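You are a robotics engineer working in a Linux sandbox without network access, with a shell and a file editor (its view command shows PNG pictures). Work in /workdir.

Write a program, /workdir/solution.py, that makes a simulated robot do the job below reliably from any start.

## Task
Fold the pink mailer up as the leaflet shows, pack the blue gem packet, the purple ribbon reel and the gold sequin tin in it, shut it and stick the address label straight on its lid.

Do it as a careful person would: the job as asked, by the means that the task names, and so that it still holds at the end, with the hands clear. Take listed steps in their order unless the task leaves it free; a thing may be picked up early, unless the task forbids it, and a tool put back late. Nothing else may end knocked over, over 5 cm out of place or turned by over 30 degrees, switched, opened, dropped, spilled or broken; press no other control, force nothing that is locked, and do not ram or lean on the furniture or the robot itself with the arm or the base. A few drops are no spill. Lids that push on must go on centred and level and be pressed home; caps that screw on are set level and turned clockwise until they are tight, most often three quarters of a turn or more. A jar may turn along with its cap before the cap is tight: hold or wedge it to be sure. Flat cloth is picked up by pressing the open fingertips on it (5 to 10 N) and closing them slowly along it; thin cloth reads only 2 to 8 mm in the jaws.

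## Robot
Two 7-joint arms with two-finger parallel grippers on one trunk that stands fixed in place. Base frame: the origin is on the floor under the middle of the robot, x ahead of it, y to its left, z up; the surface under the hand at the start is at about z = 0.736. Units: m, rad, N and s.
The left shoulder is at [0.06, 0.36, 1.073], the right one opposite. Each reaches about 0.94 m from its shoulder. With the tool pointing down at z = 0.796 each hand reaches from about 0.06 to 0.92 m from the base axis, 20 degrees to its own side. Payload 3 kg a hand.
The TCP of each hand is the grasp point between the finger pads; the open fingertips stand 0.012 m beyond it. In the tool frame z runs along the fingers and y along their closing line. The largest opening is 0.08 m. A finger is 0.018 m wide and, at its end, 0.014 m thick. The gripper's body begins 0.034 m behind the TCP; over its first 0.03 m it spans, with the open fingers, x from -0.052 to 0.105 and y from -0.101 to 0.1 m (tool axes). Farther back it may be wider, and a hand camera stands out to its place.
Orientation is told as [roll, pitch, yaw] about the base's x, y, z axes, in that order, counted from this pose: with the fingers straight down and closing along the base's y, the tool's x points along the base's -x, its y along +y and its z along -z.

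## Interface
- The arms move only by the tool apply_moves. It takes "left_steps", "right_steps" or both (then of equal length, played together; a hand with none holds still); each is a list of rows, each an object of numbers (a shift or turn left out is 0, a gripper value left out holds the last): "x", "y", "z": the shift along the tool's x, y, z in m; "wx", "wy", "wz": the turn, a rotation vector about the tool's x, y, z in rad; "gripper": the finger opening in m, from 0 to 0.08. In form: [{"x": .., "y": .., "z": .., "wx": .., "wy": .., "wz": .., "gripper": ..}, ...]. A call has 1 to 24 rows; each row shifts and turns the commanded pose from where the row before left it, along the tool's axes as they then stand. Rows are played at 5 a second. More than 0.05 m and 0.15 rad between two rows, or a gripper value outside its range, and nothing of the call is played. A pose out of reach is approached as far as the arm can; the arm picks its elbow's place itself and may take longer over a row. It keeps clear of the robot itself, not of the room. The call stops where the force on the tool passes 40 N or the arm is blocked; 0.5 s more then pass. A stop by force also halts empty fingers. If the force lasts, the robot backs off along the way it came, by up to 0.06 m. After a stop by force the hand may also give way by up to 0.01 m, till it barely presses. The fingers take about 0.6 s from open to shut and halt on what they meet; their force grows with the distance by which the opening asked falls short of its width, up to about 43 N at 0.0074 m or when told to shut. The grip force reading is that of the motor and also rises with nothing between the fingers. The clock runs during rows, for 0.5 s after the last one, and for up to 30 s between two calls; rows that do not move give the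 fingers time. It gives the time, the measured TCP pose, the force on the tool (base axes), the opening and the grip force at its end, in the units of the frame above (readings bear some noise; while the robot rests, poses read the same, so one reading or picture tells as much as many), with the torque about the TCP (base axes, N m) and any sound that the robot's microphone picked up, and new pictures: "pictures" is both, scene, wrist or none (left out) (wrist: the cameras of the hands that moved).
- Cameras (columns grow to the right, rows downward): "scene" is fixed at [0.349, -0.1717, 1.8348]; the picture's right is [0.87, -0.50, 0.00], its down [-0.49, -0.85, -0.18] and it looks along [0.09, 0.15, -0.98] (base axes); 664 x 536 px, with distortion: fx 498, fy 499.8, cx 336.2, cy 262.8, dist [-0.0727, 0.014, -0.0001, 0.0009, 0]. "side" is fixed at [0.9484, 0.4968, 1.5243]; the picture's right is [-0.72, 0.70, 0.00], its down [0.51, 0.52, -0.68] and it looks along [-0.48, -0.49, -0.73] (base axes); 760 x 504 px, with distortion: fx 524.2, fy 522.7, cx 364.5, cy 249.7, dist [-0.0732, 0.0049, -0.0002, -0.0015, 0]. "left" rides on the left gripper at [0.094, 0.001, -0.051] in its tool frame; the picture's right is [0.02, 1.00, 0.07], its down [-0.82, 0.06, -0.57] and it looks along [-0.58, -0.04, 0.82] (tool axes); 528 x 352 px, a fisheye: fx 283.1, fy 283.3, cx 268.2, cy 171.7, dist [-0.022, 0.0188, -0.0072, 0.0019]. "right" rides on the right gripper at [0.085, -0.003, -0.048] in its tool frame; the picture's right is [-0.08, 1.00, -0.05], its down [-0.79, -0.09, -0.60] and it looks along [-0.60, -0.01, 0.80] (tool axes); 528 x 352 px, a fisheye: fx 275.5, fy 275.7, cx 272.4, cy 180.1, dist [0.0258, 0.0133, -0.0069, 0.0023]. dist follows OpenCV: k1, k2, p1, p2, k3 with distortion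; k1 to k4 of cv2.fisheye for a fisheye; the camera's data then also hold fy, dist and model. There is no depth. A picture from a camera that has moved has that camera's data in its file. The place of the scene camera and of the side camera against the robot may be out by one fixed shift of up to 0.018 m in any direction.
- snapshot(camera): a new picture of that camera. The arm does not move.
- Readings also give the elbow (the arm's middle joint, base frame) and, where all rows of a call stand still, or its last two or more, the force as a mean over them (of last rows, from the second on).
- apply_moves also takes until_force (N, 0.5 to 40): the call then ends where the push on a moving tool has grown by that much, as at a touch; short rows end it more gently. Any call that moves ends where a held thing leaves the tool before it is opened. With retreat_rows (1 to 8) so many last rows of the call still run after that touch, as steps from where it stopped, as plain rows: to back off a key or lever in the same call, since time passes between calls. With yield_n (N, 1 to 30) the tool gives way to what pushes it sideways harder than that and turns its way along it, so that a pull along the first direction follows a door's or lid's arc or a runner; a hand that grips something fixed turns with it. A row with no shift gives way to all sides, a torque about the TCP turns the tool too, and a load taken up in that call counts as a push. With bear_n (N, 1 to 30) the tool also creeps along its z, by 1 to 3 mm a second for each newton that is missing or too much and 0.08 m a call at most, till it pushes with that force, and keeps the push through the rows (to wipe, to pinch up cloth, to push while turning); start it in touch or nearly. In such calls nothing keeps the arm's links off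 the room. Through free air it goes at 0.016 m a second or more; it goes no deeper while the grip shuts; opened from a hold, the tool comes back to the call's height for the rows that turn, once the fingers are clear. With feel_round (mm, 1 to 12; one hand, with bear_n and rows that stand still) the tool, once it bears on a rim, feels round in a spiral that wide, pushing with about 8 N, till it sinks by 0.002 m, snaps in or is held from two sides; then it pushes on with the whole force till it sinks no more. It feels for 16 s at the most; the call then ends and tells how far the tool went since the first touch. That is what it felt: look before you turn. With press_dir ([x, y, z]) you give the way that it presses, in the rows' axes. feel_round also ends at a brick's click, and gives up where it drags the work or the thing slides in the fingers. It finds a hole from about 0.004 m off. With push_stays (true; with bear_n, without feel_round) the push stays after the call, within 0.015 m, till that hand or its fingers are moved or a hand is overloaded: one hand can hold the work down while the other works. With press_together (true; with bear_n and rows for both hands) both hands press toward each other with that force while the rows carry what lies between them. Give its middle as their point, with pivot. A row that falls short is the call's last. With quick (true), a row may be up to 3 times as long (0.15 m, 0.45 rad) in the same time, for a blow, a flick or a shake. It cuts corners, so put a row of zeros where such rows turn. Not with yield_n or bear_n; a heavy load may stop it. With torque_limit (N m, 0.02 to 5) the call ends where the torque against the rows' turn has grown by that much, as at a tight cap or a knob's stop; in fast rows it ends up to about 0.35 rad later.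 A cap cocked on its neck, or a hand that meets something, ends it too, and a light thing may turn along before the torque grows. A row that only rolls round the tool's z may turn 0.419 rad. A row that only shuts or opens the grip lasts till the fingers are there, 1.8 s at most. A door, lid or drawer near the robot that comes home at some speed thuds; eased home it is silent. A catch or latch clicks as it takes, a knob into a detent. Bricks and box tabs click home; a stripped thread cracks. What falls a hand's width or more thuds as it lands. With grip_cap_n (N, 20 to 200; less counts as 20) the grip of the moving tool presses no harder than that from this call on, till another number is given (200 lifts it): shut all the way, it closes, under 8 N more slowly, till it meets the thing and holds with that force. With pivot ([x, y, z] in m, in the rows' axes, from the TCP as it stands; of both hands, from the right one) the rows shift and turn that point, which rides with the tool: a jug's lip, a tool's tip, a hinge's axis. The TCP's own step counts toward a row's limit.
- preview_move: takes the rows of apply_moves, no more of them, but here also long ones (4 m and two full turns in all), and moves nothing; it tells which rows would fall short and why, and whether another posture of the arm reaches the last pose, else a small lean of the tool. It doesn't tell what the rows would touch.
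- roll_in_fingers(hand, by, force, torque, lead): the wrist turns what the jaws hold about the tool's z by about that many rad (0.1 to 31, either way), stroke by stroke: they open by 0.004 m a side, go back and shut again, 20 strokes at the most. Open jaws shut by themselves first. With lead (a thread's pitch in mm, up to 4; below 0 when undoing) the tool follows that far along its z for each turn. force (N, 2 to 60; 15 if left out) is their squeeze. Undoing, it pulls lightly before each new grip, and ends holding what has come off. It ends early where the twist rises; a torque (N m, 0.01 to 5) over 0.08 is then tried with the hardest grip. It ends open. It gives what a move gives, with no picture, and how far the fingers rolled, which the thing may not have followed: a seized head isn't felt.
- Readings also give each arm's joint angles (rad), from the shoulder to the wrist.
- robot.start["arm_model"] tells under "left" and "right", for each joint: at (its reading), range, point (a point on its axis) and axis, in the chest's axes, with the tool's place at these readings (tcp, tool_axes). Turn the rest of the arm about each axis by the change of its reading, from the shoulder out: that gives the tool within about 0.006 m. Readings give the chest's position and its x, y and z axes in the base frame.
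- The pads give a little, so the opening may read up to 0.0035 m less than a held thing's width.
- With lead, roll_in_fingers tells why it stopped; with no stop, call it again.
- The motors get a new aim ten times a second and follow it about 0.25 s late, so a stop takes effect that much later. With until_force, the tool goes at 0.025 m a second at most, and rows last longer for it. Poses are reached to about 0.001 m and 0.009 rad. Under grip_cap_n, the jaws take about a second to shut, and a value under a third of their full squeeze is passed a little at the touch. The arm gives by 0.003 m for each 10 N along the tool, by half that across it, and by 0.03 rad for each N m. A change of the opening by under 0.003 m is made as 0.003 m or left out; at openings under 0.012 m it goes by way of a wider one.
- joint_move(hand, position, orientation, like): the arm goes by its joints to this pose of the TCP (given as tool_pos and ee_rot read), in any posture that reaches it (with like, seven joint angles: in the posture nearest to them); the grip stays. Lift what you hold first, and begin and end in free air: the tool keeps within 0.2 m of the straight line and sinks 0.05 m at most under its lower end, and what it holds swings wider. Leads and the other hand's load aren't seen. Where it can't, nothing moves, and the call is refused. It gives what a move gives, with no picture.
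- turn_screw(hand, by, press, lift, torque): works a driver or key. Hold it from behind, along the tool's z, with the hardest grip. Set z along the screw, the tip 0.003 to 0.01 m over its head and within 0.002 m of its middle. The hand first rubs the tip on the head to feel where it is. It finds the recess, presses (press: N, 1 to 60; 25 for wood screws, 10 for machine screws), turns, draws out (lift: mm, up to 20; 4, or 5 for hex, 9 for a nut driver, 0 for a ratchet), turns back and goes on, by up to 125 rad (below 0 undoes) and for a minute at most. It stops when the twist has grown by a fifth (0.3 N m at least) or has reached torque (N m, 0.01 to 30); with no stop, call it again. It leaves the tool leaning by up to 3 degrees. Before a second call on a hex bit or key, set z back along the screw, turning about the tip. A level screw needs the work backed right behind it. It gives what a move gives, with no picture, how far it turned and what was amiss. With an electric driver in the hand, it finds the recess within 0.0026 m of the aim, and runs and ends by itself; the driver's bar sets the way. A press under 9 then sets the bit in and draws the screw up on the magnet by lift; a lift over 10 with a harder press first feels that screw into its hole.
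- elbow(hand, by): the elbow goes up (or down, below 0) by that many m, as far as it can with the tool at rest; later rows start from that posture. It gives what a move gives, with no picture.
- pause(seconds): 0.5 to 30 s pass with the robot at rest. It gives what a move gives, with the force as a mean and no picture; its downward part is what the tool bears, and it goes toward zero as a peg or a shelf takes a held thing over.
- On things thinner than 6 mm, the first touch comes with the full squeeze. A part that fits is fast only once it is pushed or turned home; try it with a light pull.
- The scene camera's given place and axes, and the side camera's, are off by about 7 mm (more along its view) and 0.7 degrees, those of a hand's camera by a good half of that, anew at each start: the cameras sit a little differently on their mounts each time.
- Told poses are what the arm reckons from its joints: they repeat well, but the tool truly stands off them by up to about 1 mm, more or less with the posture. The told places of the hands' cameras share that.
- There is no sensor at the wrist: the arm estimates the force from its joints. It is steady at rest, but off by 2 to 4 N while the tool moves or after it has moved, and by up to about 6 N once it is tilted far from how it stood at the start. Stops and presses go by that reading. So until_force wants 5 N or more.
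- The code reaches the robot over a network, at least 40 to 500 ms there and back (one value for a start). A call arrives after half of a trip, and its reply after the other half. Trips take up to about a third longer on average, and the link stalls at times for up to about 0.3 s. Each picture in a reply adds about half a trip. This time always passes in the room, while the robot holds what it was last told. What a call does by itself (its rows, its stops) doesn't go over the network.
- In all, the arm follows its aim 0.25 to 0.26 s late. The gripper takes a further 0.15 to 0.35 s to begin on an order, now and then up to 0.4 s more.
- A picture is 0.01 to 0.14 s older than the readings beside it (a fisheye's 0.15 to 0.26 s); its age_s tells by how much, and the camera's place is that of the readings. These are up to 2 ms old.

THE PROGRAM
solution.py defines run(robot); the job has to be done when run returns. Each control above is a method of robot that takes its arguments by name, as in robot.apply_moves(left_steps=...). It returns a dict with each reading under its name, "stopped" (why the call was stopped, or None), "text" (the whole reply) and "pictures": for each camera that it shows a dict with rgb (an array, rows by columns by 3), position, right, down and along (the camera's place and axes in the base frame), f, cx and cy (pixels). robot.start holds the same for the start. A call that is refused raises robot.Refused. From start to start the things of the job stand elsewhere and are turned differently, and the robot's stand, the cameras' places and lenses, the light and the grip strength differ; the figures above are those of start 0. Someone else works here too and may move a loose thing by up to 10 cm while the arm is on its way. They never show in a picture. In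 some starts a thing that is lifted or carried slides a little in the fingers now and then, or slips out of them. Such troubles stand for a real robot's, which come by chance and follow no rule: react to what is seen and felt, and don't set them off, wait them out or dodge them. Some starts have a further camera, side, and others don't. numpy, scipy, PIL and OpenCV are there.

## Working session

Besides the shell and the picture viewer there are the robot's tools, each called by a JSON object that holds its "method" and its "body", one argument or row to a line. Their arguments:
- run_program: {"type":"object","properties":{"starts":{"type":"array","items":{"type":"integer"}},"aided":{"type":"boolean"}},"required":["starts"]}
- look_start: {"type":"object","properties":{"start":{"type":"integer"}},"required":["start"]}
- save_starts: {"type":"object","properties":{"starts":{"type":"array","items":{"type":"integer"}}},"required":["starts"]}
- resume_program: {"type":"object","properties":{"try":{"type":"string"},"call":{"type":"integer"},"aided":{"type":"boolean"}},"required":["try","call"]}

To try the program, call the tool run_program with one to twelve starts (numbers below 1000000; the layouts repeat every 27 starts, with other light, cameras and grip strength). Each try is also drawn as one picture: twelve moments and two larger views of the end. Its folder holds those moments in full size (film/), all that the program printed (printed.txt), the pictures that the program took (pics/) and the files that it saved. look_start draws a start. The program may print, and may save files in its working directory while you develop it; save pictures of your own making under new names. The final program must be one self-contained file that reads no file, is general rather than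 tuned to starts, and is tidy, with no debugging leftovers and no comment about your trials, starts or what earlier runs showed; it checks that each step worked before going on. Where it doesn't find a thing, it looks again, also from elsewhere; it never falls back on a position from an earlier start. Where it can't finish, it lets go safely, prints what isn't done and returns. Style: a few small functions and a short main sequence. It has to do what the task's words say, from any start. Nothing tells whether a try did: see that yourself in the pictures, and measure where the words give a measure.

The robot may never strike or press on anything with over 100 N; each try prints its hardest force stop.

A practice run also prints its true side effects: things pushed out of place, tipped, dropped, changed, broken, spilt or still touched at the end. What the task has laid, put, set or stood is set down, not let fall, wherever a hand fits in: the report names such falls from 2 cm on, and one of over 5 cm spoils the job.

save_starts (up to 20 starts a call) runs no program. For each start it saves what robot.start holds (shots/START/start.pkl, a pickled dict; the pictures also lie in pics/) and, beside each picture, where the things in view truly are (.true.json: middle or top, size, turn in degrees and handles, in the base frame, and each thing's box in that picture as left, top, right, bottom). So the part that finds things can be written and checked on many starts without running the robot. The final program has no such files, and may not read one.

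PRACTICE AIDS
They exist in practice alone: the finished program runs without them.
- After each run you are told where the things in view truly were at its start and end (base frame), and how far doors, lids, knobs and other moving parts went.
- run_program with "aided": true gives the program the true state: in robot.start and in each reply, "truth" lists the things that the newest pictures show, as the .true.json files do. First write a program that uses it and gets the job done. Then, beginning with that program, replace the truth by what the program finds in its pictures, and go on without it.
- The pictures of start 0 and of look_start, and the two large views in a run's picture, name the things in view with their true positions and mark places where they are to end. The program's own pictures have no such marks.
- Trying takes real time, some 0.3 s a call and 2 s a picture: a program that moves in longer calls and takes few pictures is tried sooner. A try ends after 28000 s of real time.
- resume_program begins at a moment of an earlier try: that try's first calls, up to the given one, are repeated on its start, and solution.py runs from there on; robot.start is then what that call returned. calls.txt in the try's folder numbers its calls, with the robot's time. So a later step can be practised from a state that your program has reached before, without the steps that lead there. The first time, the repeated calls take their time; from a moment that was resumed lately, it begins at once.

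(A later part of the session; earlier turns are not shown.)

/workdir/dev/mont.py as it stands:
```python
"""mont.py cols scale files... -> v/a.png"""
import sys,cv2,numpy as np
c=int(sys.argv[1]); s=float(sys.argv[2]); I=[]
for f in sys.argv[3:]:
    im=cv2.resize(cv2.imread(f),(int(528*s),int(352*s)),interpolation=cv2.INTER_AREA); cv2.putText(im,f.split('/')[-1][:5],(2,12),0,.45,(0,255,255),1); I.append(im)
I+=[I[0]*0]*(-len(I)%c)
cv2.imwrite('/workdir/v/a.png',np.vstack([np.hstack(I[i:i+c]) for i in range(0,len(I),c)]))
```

```bash
cd /workdir; wc -l solution.py; md5sum solution.py
```

```text
1379 solution.py
3c8afb98d9ec2e9465041ec543e2001b  solution.py
```

View /workdir/runs/093_start83/film.png

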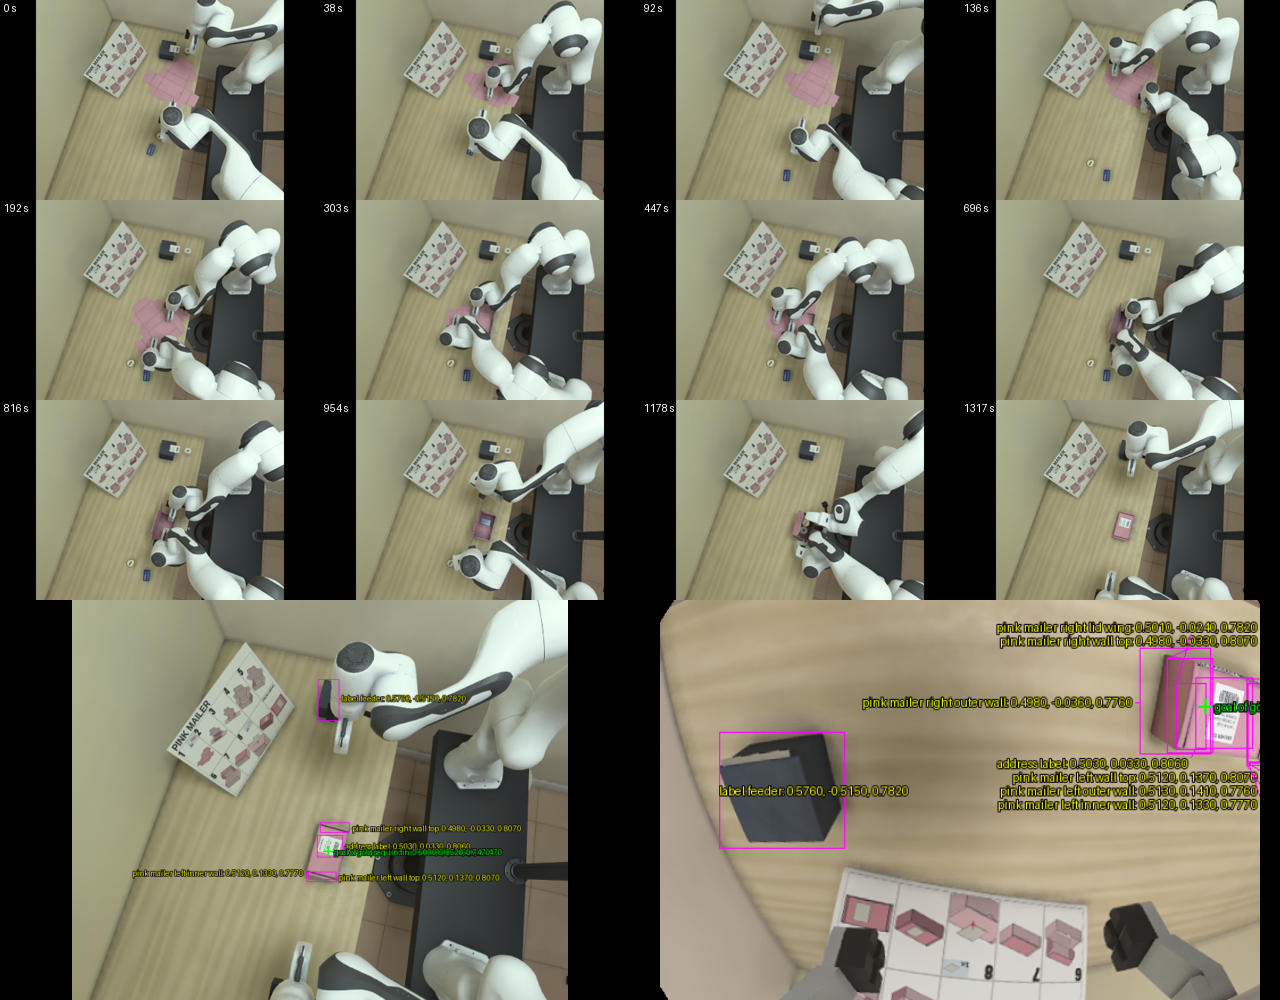

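View /workdir/runs/093_start228/film.png

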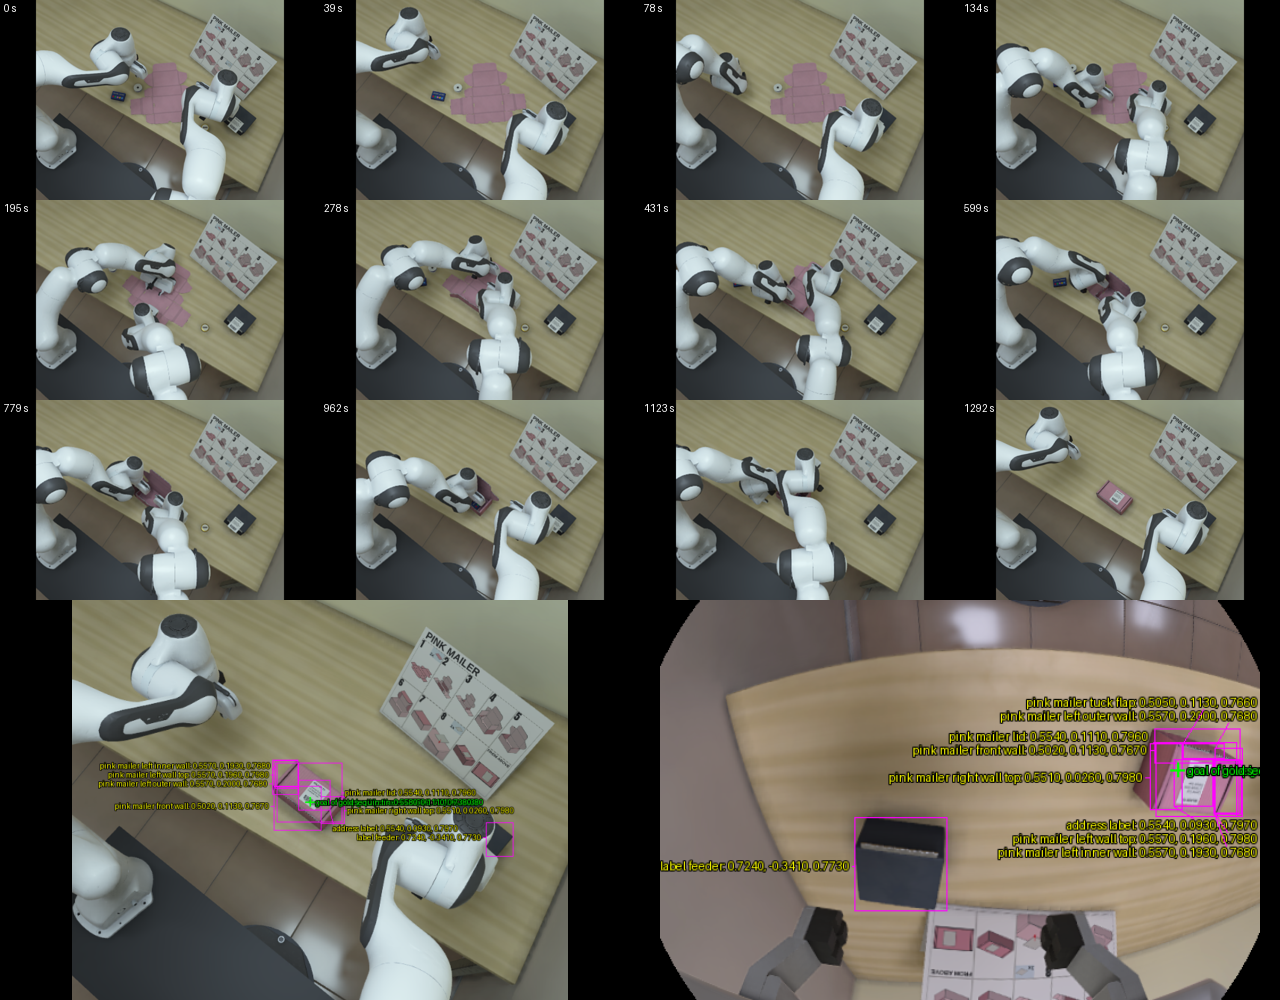

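```bash
cd /workdir && for d in runs/093_*; do echo "$d: $(wc -l < $d/calls.txt) calls; printed: $(cat $d/printed.txt | head -3)"; done; head -20 runs/093_start83/calls.txt; grep -il "left the tool\|thud" runs/093_*/calls.txt
```

```text
runs/093_start102: 607 calls; printed: 
runs/093_start111: 578 calls; printed: 
runs/093_start139: 552 calls; printed: 
runs/093_start169: 588 calls; printed: 
runs/093_start197: 566 calls; printed: 
runs/093_start228: 577 calls; printed: 
runs/093_start257: 585 calls; printed: 
runs/093_start286: 613 calls; printed: 
runs/093_start314: 602 calls; printed: 
runs/093_start349: 594 calls; printed: 
runs/093_start83: 597 calls; printed: 
runs/093_start94: 559 calls; printed: 
1 2.6 s apply_moves
2 4.6 s joint_move
3 5.8 s pause
4 6.0 s snapshot
5 6.2 s snapshot
6 10.3 s apply_moves
7 11.4 s pause
8 11.6 s snapshot
9 11.9 s snapshot
10 14.4 s apply_moves
11 15.6 s joint_move
12 16.7 s pause
13 16.9 s snapshot
14 17.1 s snapshot
15 20.5 s apply_moves
16 24.4 s apply_moves
17 26.8 s apply_moves
18 28.5 s apply_moves
19 31.5 s apply_moves
20 35.4 s apply_moves
```

```bash
cd /workdir && cat src/main.py && cat src/things.py
```

```text
# ---- The job ----

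def fold_up(a, table, m):
    make_room(a, table, m)
    S(a, 'F')
    insist(front_wall, a, m)
    for hand in ("right", "left"):
        S(a, 'ears ' + hand[0])
        insist(ears, a, m, hand)
    S(a, 'B')
    insist(back_wall, a, m)
    for hand in ("right", "left"):
        S(a, 'side ' + hand[0])
        insist(side_wall, a, m, hand)
        S(a, 'roll ' + hand[0])
        roll_in(a, m, hand)
        anchor(a, m, hand)
        m.locate(OTHER[hand])
    rise(a, "left")
    m.fix("front", "back")
    m.loose.add("lid")
    m.locate(*HANDS)


def pack_all(a, table, m):
    for name in FINDERS:
        S(a, name[:3])
        insist(pack, a, table, m, name, tries=8)


def shut(a, table, m):
    S(a, 'wing l')
    brace(a, m, "right")
    insist(wing, a, m, "left")
    rise(a, "right")
    m.locate(*HANDS)
    S(a, 'wing r')
    brace(a, m, "left")
    insist(wing, a, m, "right")
    S(a, 'tuck')
    insist(crease_tuck, a, m)
    S(a, 'shut')
    if not swing_lid(a, m):
        raise Unfinished("the lid doesn't stay down")
    m.fix("left wing", "right wing", "tuck", "lid")
    m.locate(*HANDS)


def label(a, table, m):
    S(a, 'label')
    home(a, m.frame.O[1], *HANDS)
    insist(take_label, a, table)
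    stick_label(a, Frame(m.frame.P(*LABEL_PLACE), m.frame.M))
    f = m.locate(*HANDS)
    shots = table.eyes.shoot(left=f.at(-300, 0, 240, FRONT), right=f.at(20, -10, 170, FRONT))[1:]
    l, share = fit_label(shots, Frame(f.P(*LABEL_PLACE), f.M)); D(a, 'label %.2f %.1f' % (share, wrap(l.yaw - f.yaw)))
    if share < 0.5 or abs(wrap(l.yaw - f.yaw)) > 8:
        raise Unfinished("the label isn't to be seen straight in its place on the lid")


def let_go(a):
    """Set down what is carried, open the jaws and take the hands away."""
    for hand in HANDS:
        if a.last[hand + "_gripper_force"] > 10 and a.width(hand) > 30:
            a.touch(hand, 200)
        jaws(a, hand, min(80, a.width(hand) + 25))
    for hand in HANDS:
        rise(a, hand, max(0, 1.02 - a.aim[hand][0][2]) * 1000)
    home(a, 0.05, *HANDS)


def run(robot):
    a = Arms(robot)
    eyes = Eyes(a)
    jobs = {"folding the mailer": fold_up, "packing it": pack_all, "shutting it": shut, "labelling it": label}
    try:
        S(a, 'survey')
        shots, frame = survey(a, eyes)
        home(a, 0.05, *HANDS)
        table, m = Table(eyes, shots, frame.O[2]), Mailer(eyes, frame)
        S(a, 'room')
        for name in list(jobs):
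            jobs[name](a, table, m)
            del jobs[name]
    except (Unfinished, robot.Refused) as trouble:
        print(f"Not done: {', '.join(jobs)}; {trouble}.")
    with suppress(Bumped, robot.Refused):
        let_go(a)


# ---- Making room and packing ----

# Rectangles about the mailer (half width, front, back) that its card, the fingers and the hands' bodies pass over.
CARD_ROOM = [(218, -52, 52), (132, -112, 205), (77, -112, 266)]
FINGER_ROOM = [(262, -110, 110), (190, -125, 150), (95, -205, 0)]
HAND_ROOM = [(345, -60, 85), (270, -135, 130), (160, -260, 0), (200, 0, 225)]
# The open fingers, the body and the camera of a hand, as boxes in tool axes.
HAND = np.array([((-9, -56, -40), (9, 56, 12)), ((-30, -101, -200), (30, 101, -34)), ((-52, -35, -200), (115, 35, -34))])
PIVOT, SWING = 55, 70


def fence(f, outline, heights):
    """Points all round a thing with that outline."""
    return np.array([f.P(x, y, z) for x, y in [*outline, *rim(outline, 10)[:, 0, :2]] for z in heights])


def gap(f, room, pts):
    """How far each point lies outside the room, in mm."""
    x, y, _ = f.local(np.atleast_2d(pts)).T
    out = np.array([[abs(x) - w, np.maximum(front - y, y - rear)] for w, front, rear in room])
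    return (np.linalg.norm(np.maximum(out, 0), axis=1) + np.minimum(out.max(1), 0)).min(0)


def clearance(p, R, pts):
    """How far the nearest of the points is from an open hand in that pose, in mm."""
    q = ((pts - p) @ R * 1000)[:, None]
    return np.maximum(HAND[:, 0] - q, q - HAND[:, 1]).max(2).min(initial=1000)


class Table:
    """The table's borders, the things that have to stay where they are, and the things to pack."""

    def __init__(self, eyes, shots, z):
        self.eyes, self.mailer = eyes, np.empty((0, 3))
        self.edge, leaflet = find_borders(shots, z)
        self.wall = find_wall(shots, self.edge)
        self.area = np.array([(self.edge.O[0] + 0.88) / 2, -0.03, z]), (round((0.96 - self.edge.O[0]) * 500), 660), 2
        self.things = {name: find(shots, *self.area) or self.look_about(name, find) for name, find in FINDERS.items()}
        self.label = find_label(shots, *self.area)
        l = self.locate_label()
        self.fixed = np.vstack([fence(l, FEEDER, (-50, -25, 0)), fence(l, LABEL, [0]), fence(leaflet, box(-12, 10, -215, 215), (10, 60, 120)),
                                fence(self.wall, box(-350, 350, -20, 10), (10, 80, 150, 220))])

    def near(self, p):
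        return np.array([*p[:2], self.edge.O[2]]), (140, 140), 1

    def look_about(self, name, find):
        """Search the table from several sides."""
        for view in (HIGH_VIEW, WIDE_VIEW, REAR_VIEW, FRONT_VIEW):
            shots = self.eyes.view(TABLE.O + max(0, self.wall.O[1] + 0.56) * Y, view)
            home(self.eyes.a, 0.05, *HANDS)
            for shot in shots:
                found = find([shot], *self.area)
                if found:
                    return found
        raise Unfinished(f"the {name} is nowhere to be seen")

    def locate_label(self):
        """Measure the label on its feeder from two sides."""
        for _ in range(3):
            p = (self.label or self.look_about("label", find_label)).O
            shots = self.eyes.shoot(right=(p + (-0.02, 0.04, 0.14), DOWN, 0.08))
            self.label = find_label(shots, *self.near(p))
            if self.label and fit_label(shots, self.label)[1] > 0.5:
                shots += self.eyes.shoot(right=self.label.at(-45, -25, 80, turn(Y, -35) @ FRONT))
                self.label, share = fit_label(shots, self.label)
                if share > 0.6:
                    return self.label
            self.label = None
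        raise Unfinished("the label isn't to be seen on its feeder")

    def obstacles(self, but):
        return np.vstack([self.fixed, self.mailer] + [fence(t, box(-23, 23, -23, 23) if t.round else box(-38, 38, -23, 23), [12])
                                                      for name, t in self.things.items() if t and name != but])


def sweep_gap(f, goal, pts):
    """How far each point stays from the blank on its way to the goal: first slid, then turned."""
    p, q = f.sub(0, PIVOT), goal.sub(0, PIVOT)
    way = [Frame(p.O + t * (q.O - p.O), p.M) for t in np.linspace(0.2, 1, 5)]
    way += [q.sub(0, 0, t * wrap(f.yaw - goal.yaw)) for t in np.linspace(0, 1, 13)]
    return np.min([gap(w.sub(0, -PIVOT), CARD_ROOM + [(170, -90, 90)], pts) for w in way], 0)


def in_the_way(f, goal, pts):
    """By how many mm each point is too near to the dragging or the folding."""
    return 45 - np.minimum(gap(goal, FINGER_ROOM, pts), sweep_gap(f, goal, pts))


def work_place(f, table):
    """Where to fold: square to the robot, on the table, clear of what must stay and, if it can be, of the loose things."""
    def cost(goal):
        x, y, _ = goal.O
        blocked = max(0, 10 - min(gap(goal, HAND_ROOM, table.fixed).min(), sweep_gap(f, goal, table.fixed).min()))
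        overhang = max(0, 150 - table.edge.local(goal.O)[0])
        moves = sum(0.03 if t.O[1] > y else 0.15 for t in table.things.values() if in_the_way(f, goal, t.O)[0] > 0)
        return abs(x - 0.5) + abs(y - 0.05) + 0.1 * blocked + 0.02 * overhang + moves
    return min((Frame((x, y, f.O[2]), turn(Z, -90)) for x in np.arange(0.42, 0.565, 0.01) for y in np.arange(0.03, 0.125, 0.015)), key=cost)


def free_spot(f, goal, table, name, hand, R):
    """The nearest place for a held thing that is out of the way and easy to get at, and the hand's axes there."""
    p, others = table.things[name].O, table.obstacles(name)
    spots = np.array([(x, y, p[2]) for x in np.arange(0.3, 0.8, 0.01) for y in np.arange(max(table.wall.O[1] + 0.18, -0.45), 0.6, 0.01)])
    reach = np.linalg.norm((spots - SHOULDER[hand])[:, :2], axis=1)
    spots = spots[(table.edge.local(spots)[:, 0] > 60) & (reach > 0.37) & (reach < 0.72) & (in_the_way(f, goal, spots) < -20)]
    for q in spots[np.argsort(np.linalg.norm(spots - p, axis=1))]:
        turned = turn(Z, swing(hand, q) - swing(hand, p)) @ R
        if np.linalg.norm(others - q, axis=1).min() > 0.075 and clearance(q + 0.016 * Z, turned, others) > 15:
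            return q, turned
    raise Unfinished(f"there is no room to put the {name} aside")


def drag(a, f, goal):
    """Slide and turn the flat blank towards the goal, caged between fingers in two opposite notches."""
    def finger(hand, g, slack, z):
        side = 1 if hand == "right" else -1
        half = abs(g.M.T @ DOWN) @ (9, 14, 0)
        return g.P(*(side * np.sign(notch) * (np.abs(notch) + half[:2] + slack)), z + 12), DOWN, 0

    def both(way):
        for i in range(0, len(way), 8):
            a.go(**{h: [finger(h, g, slack, floor[h] + z) for g, slack, z in way[i:i + 8]] for h in HANDS})

    def bearing(notch):
        return wrap(f.yaw + np.degrees(np.arctan2(notch[1], notch[0])) + 90)

    def reach(notch):
        return np.clip(bearing(notch) + wrap(goal.yaw - f.yaw), -SWING, SWING) - bearing(notch)
    notches = [n for n in ((132, 52), (132, -52), (-132, 52), (-132, -52)) if abs(bearing(n)) < SWING + 4]
    notch = max(notches, key=lambda n: abs(reach(n)) - 0.01 * abs(bearing(n)))
    floor = dict.fromkeys(HANDS, 0)
    both([(f, 12, 110), (f, 12, 60)])
    for h in HANDS:
        move(a, h, [finger(h, f, (-15, -35), z) for z in (60, 30, 18, 12, 10)])
        a.touch(h)
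        floor[h] = max(f.of(a.pose(h))[2] - 1.3, 0.3)
        move(a, h, [finger(h, f, slack, floor[h] + 10) for slack in ((-15, -35), 12)], 15)
    both([(f, 12, 5), (f, 12, 2)] + [(f, slack, 0) for slack in (12, 12, 8, 4, 1)])
    p, q = f.sub(0, PIVOT), goal.sub(0, PIVOT)
    way = [Frame(p.O + t * (q.O - p.O), p.M) for t in np.linspace(0, 1, 2 + int(np.linalg.norm(q.O - p.O) / 0.008))]
    way += [way[-1].sub(0, 0, t) for t in np.linspace(0, reach(notch), 2 + int(abs(reach(notch)) / 2.5))]
    way = [g.sub(0, -PIVOT) for g in way]
    with suppress(Bumped):
        both([(g, 1, 0) for g in way]); D(a, 'drag%.0f%+.0f %.1f %.1f' % (bearing(notch), reach(notch), *floor.values()))
    reached = min(way, key=lambda g: sum(np.linalg.norm(finger(h, g, 1, 0)[0] - a.aim[h][0]) for h in HANDS))
    both([(reached, slack, z) for slack, z in ((1, 0), (6, 0.5), (12, 1), (12, 2), (12, 20), (12, 110))])
    return reached


def heading(R):
    """How far a downward hand is turned from its usual stance."""
    return np.degrees(np.arctan2(-R[0, 1], R[1, 1]))


def swing(hand, p):
    """The direction from that hand's shoulder to p."""
    return np.degrees(np.arctan2(*(p - SHOULDER[hand])[1::-1]))


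def grasp(a, hand, t, obstacles):
    """The pose, as near to the upright and usual one as may be, in which the hand closes across a thing and meets nothing."""
    def pose(yaw, lean):
        R = turn(Z, yaw) @ turn(Y, lean) @ DOWN
        return t.P(0, 0, 4 + abs(R[2]) @ (9, 0, 12)) - turn(Z, yaw) @ X * (0 if t.round else 0.005), R

    def cost(choice):
        p, R = pose(*choice)
        wrist = np.linalg.norm((p - 0.23 * R[:, 2] - SHOULDER[hand])[:2]) * 1000
        room = clearance(p, R, obstacles)
        return abs(choice[0]) + 6 * abs(choice[1]) + 5 * max(0, 12 - room) + 30 * max(0, 2 - room) + 30 * max(0, 316 - wrist, wrist - 750)
    yaws = range(-180, 180, 15) if t.round else wrap(t.yaw + np.array([0, 180]))
    now, side = heading(a.aim[hand][1]), 1 if hand == "right" else -1
    yaws = [y for y in yaws if abs(y - now) < (160 if (y - swing(hand, t.O)) * side > -100 else 20)]
    for choice in sorted(((yaw, lean) for yaw in yaws for lean in (0, -10, -20, 10, 20, 38)), key=cost)[:30]:
        p, R = pose(*choice)
        if a.reaches(hand, (p + 0.13 * Z, R), (p + 0.05 * Z, R), (p, R)):
            return p, R
    raise Unfinished("a thing lies out of reach")


def pick(a, table, name, hand):
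    """Come down on a thing, looking twice on the way in case it has been moved, and grip it; gives its width, or None."""
    t, obstacles = table.things[name], table.obstacles(name)
    for height in (0.13, 0.04):
        p, R = grasp(a, hand, t, obstacles)
        was, t = t, FINDERS[name](table.eyes.shoot(**{hand: (p + height * Z, R, 0.08)}), *table.near(t.O))
        table.things[name] = t or (was if height < 0.1 else None)
        if not t or np.linalg.norm(t.O - was.O) > 0.015:
            break
    else:
        p, R = grasp(a, hand, t, obstacles)
        move(a, hand, [(p + z * Z, R) for z in (0.03, 0.022, 0.018)])
        if not move(a, hand, (p,), 2, until_force=8) and abs(jaws(a, hand, 0, 20) - t.width) < 9:
            return a.width(hand)
        jaws(a, hand, 80)
    move(a, hand, (p + 0.13 * Z,)); D(a, 'missed')


def draw_away(a, hand, s, p):
    """Drag a thing that has fallen close beside the mailer outwards, with the fingertips on its top; gives where they end."""
    x, y, _ = s.local(p)
    move(a, hand, [s.at(x + min(z, 50), y, 24 + z, turn(Y, 40) @ DOWN, HEEL, 0) for z in (140, 50, 20, 8, 2, 0)])
    a.touch(hand)
    a.press(hand, 7, shift=s.M @ X * 0.036); D(a, 'drawn')
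    rise(a, hand, 140)
    return s.P(x + 36, y, 0)


def fetch(a, table, name, f):
    """Get a thing into the jaws of the hand on its side of f; gives the hand and the thing's width."""
    for _ in range(10):
        t = table.things[name] = table.things[name] or table.look_about(name, FINDERS[name])
        hand = "left" if t.O[1] > f.O[1] else "right"
        home(a, max(f.O[1], table.wall.O[1] + 0.52), *HANDS)
        if clearance(*grasp(a, hand, t, table.obstacles(name)), table.mailer) < 5:
            p = draw_away(a, hand, f.side(hand), t.O)
            table.things[name] = FINDERS[name](table.eyes.shoot(**{hand: (None, None, 0.08)}), *table.near(p))
        elif width := pick(a, table, name, hand):
            D(a, '%s w%.1f' % (name, width))
            return hand, width
    raise Unfinished(f"the {name} can't be picked up")


def set_down(a, hand, way, p, width):
    """Carry the held thing along the way, lower it to the first touch, the TCP to p at most, and let go; tells whether it got there."""
    stop = move(a, hand, way + [(p + z * Z,) for z in (0.045, 0.031, 0.025)], 20, carrying=True)
    if stop and SLIPPED not in stop:
        raise Unfinished("the hand was stopped while carrying")
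    if not stop:
        move(a, hand, (p,), 1.5, until_force=6); D(a, 'down%.1f' % ((a.pose(hand)[0] - p)[2] * 1000))
    held = not stop and a.width(hand) > width - 10
    jaws(a, hand, width + 7)
    rise(a, hand, max(0, (p - a.aim[hand][0])[2] * 1000 + 115))
    return held


def put_aside(a, table, name, f, goal):
    """Move a thing out of the blank's way."""
    hand, width = fetch(a, table, name, f.sub(0, PIVOT))
    p, R = a.aim[hand]
    spot, turned = free_spot(f, goal, table, name, hand, R); D(a, '>%s' % np.round(spot[:2], 2))
    q = np.array([*spot[:2], p[2] - 0.003])
    lift = 0.05 if all(clearance(p + t * (q - p), R, table.fixed) > 30 for t in (0, 0.3, 0.7)) else 0.1
    set_down(a, hand, [(p + lift * Z,), (q + lift * Z, turned)], q, width)
    table.things[name] = FINDERS[name](table.eyes.shoot(**{hand: (None, None, 0.08)}), *table.near(a.aim[hand][0]))
    table.things[name] = table.things[name] or table.look_about(name, FINDERS[name])
    home(a, goal.O[1], hand)


def make_room(a, table, m):
    """Put aside what is in the way, and bring the flat blank to where it can be folded."""
    goal = work_place(m.frame, table); D(a, 'goal%s' % goal.O[:2])
    for _ in range(12):
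        f = m.frame
        blocking = [name for name, t in table.things.items() if in_the_way(f, goal, t.O)[0] > 0]
        if blocking:
            put_aside(a, table, max(blocking, key=lambda name: abs(table.things[name].O[1] - goal.O[1])), f, goal)
            continue
        f = m.locate(*HANDS)
        if np.linalg.norm(f.O - goal.O) < 0.008 and abs(wrap(f.yaw - goal.yaw)) < 3:
            return
        m.frame = drag(a, f, goal)
    raise Unfinished("the blank can't be brought into place")


def pack(a, table, m, name):
    """The packet goes to the right, the reel to the left, and the tin onto the packet."""
    f = m.frame
    table.mailer = np.vstack([outline[:, 0] @ T.T for outline, T in zip(OUTLINES, placed(f, m.angles))])
    hand, width = fetch(a, table, name, f)
    x = (51 - width / 2) * (-1 if name == "ribbon reel" else 1)
    way = [(a.aim[hand][0] + 0.09 * Z,), f.side(hand).at(270, -10, 95, FRONT), f.at(x, -4, 90, FRONT)]
    arrived = set_down(a, hand, way, f.P(x, -4, 28), width)
    p = a.aim[hand][0]
    shots = table.eyes.shoot(**{hand: (None, None, 0.08)}) + table.eyes.shoot(**{hand: f.side(hand).at(200, -40, 170, FRONT)})
    t = next(filter(None, (FINDERS[name]([shot], *table.near(p)) for shot in shots)), None)
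    f = m.locate(*HANDS)
    inside = arrived or gap(f, [(80, -50, 50)], t.O if t else p)[0] < 0
    table.things[name] = None if inside else t
    return inside
```

```bash
cd /workdir && for s in 83 228; do echo == $s; ls runs/093_start$s/pics/*.png | xargs -n1 basename | tr '\n' ' '; echo; done; cat dev/ren.py
```

```text
== 83
000_left.png 000_right.png 000_scene.png 000_side.png 005_left.png 006_right.png 010_left.png 011_right.png 016_left.png 017_right.png 033_right.png 036_right.png 043_left.png 048_left.png 062_left.png 071_left.png 075_left.png 090_left.png 096_left.png 097_right.png 121_left.png 122_right.png 145_left.png 146_right.png 177_left.png 178_right.png 214_left.png 215_right.png 249_left.png 250_right.png 278_left.png 287_right.png 291_right.png 302_right.png 314_right.png 353_left.png 354_right.png 360_left.png 391_left.png 431_left.png 432_right.png 439_right.png 445_left.png 446_right.png 453_left.png 457_left.png 469_left.png 472_left.png 477_left.png 478_right.png 484_right.png 488_right.png 500_right.png 503_right.png 507_left.png 508_right.png 514_left.png 518_left.png 530_left.png 533_left.png 536_left.png 537_right.png 543_left.png 554_left.png 558_left.png 559_right.png 565_right.png 576_right.png 588_right.png 603_left.png 604_right.png 607_left.png 608_right.png 613_right.png 616_right.png 626_right.png 645_left.png 646_right.png 649_left.png 650_right.png 
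== 228
000_left.png 000_right.png 000_scene.png 000_side.png 003_left.png 004_right.png 009_left.png 010_right.png 014_left.png 015_right.png 031_right.png 035_right.png 043_left.png 048_left.png 062_left.png 070_left.png 075_left.png 089_left.png 094_left.png 095_right.png 115_left.png 116_right.png 150_left.png 151_right.png 187_left.png 188_right.png 221_left.png 222_right.png 251_left.png 259_right.png 263_right.png 274_right.png 285_right.png 336_left.png 337_right.png 344_left.png 375_left.png 415_left.png 416_right.png 422_right.png 426_left.png 427_right.png 434_left.png 438_left.png 451_left.png 454_left.png 457_left.png 458_right.png 464_left.png 468_left.png 481_left.png 484_left.png 487_left.png 488_right.png 495_right.png 499_right.png 511_right.png 515_right.png 518_left.png 519_right.png 525_left.png 535_left.png 540_left.png 541_right.png 547_right.png 557_right.png 569_right.png 583_left.png 584_right.png 587_left.png 588_right.png 592_right.png 595_right.png 604_right.png 624_left.png 625_right.png 628_left.png 629_right.png 
"""ren.py RUN... : link pictures by call number under RUN/p/ ; RUN like 079_start0 or 077"""
import sys,glob,os,json
def ren(run):
    R=(glob.glob('/workdir/runs/%s'%run) or glob.glob('/workdir/runs/%s*'%run))[0]; out='/workdir/p/%s'%os.path.basename(R); os.makedirs(out,exist_ok=True)
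    fs=sorted([f for f in glob.glob(R+'/pics/*.png') if not os.path.basename(f).startswith('000')],key=lambda f:int(os.path.basename(f).split('_')[0]))
    L=[(i,json.loads(l)) for i,l in enumerate(open(R+'/log.txt')) if l.startswith('["snapshot')]
    new=[x for x in L if 'pic' not in x[1][2]]; fs=dict(zip([i for i,_ in new],fs[len(fs)-len(new):]))
    for i,(n,kw,r) in L:
        src=r.get('pic') or fs[i][:-4]
        for e in ('.png','.json'):
            d='%s/%d%s'%(out,i,e)
            if not os.path.lexists(d): os.symlink(os.path.realpath(src+e),d)
    return out,[i for i,_ in L]
if __name__=='__main__':
    out,L=ren(sys.argv[1])
    if len(sys.argv)==2: print(*L)
    else: os.system('python3 /workdir/dev/mont.py %s %s '%tuple(sys.argv[2:4])+' '.join('%s/%d.png'%(out,min(L,key=lambda i:abs(i-int(k)))) for k in sys.argv[4:]))
```

```bash
cd /workdir && python3 dev/mont.py 3 0.8 runs/093_start83/pics/{469_left,500_right,530_left}.png runs/093_start228/pics/{451_left,481_left,511_right}.png && echo ok
```

```text
ok
```

View /workdir/v/a.png

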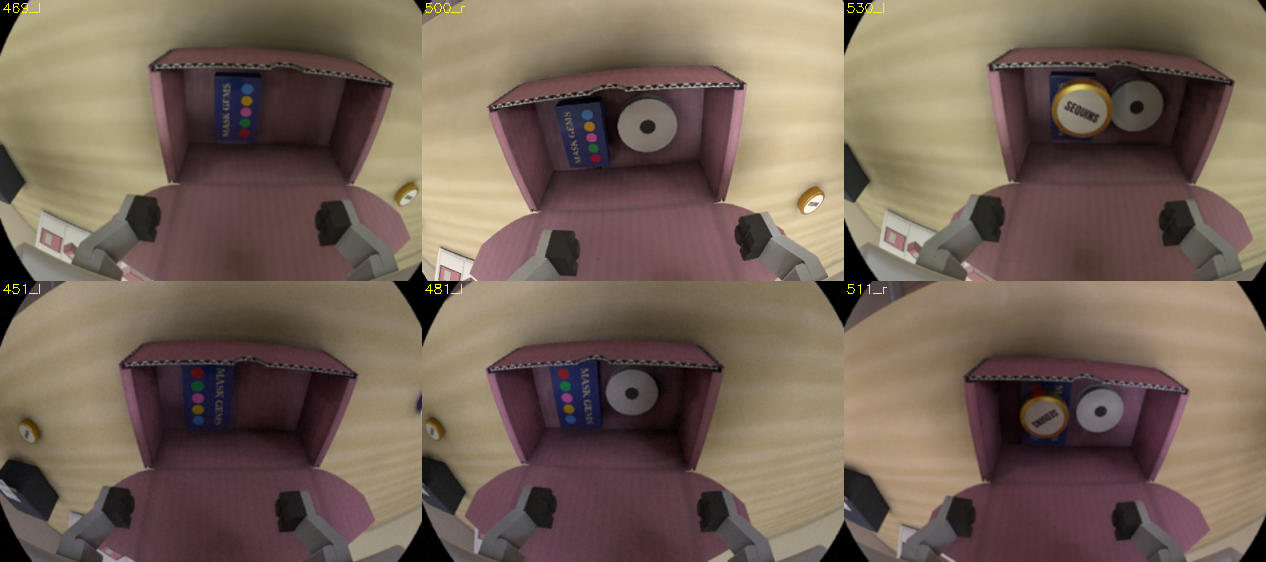

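```bash
cd /workdir
cat > dev/ends.py <<'EOF'
"""ends.py RUN -> v/a.png: the label check picture of each try; prints the picture counts."""
import sys,glob,cv2,numpy as np,os
I=[]
for d in sorted(glob.glob('/workdir/runs/%s_*'%sys.argv[1]),key=lambda d:int(d.split('start')[-1])):
    fs=sorted(glob.glob(d+'/pics/*.png')); r=[f for f in fs if 'right' in f]
    print(os.path.basename(d),len(fs),'pictures',open(d+'/calls.txt').readlines()[-1].strip())
    im=cv2.resize(cv2.imread(r[-1]),(370,246),interpolation=cv2.INTER_AREA); cv2.putText(im,d.split('start')[-1],(2,14),0,.5,(0,255,255),1); I.append(im)
I+=[I[0]*0]*(-len(I)%4)
cv2.imwrite('/workdir/v/a.png',np.vstack([np.hstack(I[i:i+4]) for i in range(0,len(I),4)]))
EOF
python3 dev/ends.py 093
```

```text
093_start83 80 pictures 597 1316.5 s joint_move
093_start94 77 pictures 559 1183.2 s joint_move
093_start102 79 pictures 607 1294.0 s joint_move
093_start111 77 pictures 578 1320.5 s joint_move
093_start139 76 pictures 552 1248.7 s apply_moves
093_start169 77 pictures 588 1237.0 s joint_move
093_start197 79 pictures 566 1244.6 s joint_move
093_start228 78 pictures 577 1291.5 s joint_move
093_start257 84 pictures 585 1222.9 s joint_move
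093_start286 81 pictures 613 1405.0 s joint_move
093_start314 86 pictures 602 1393.8 s joint_move
093_start349 78 pictures 594 1294.1 s joint_move
```

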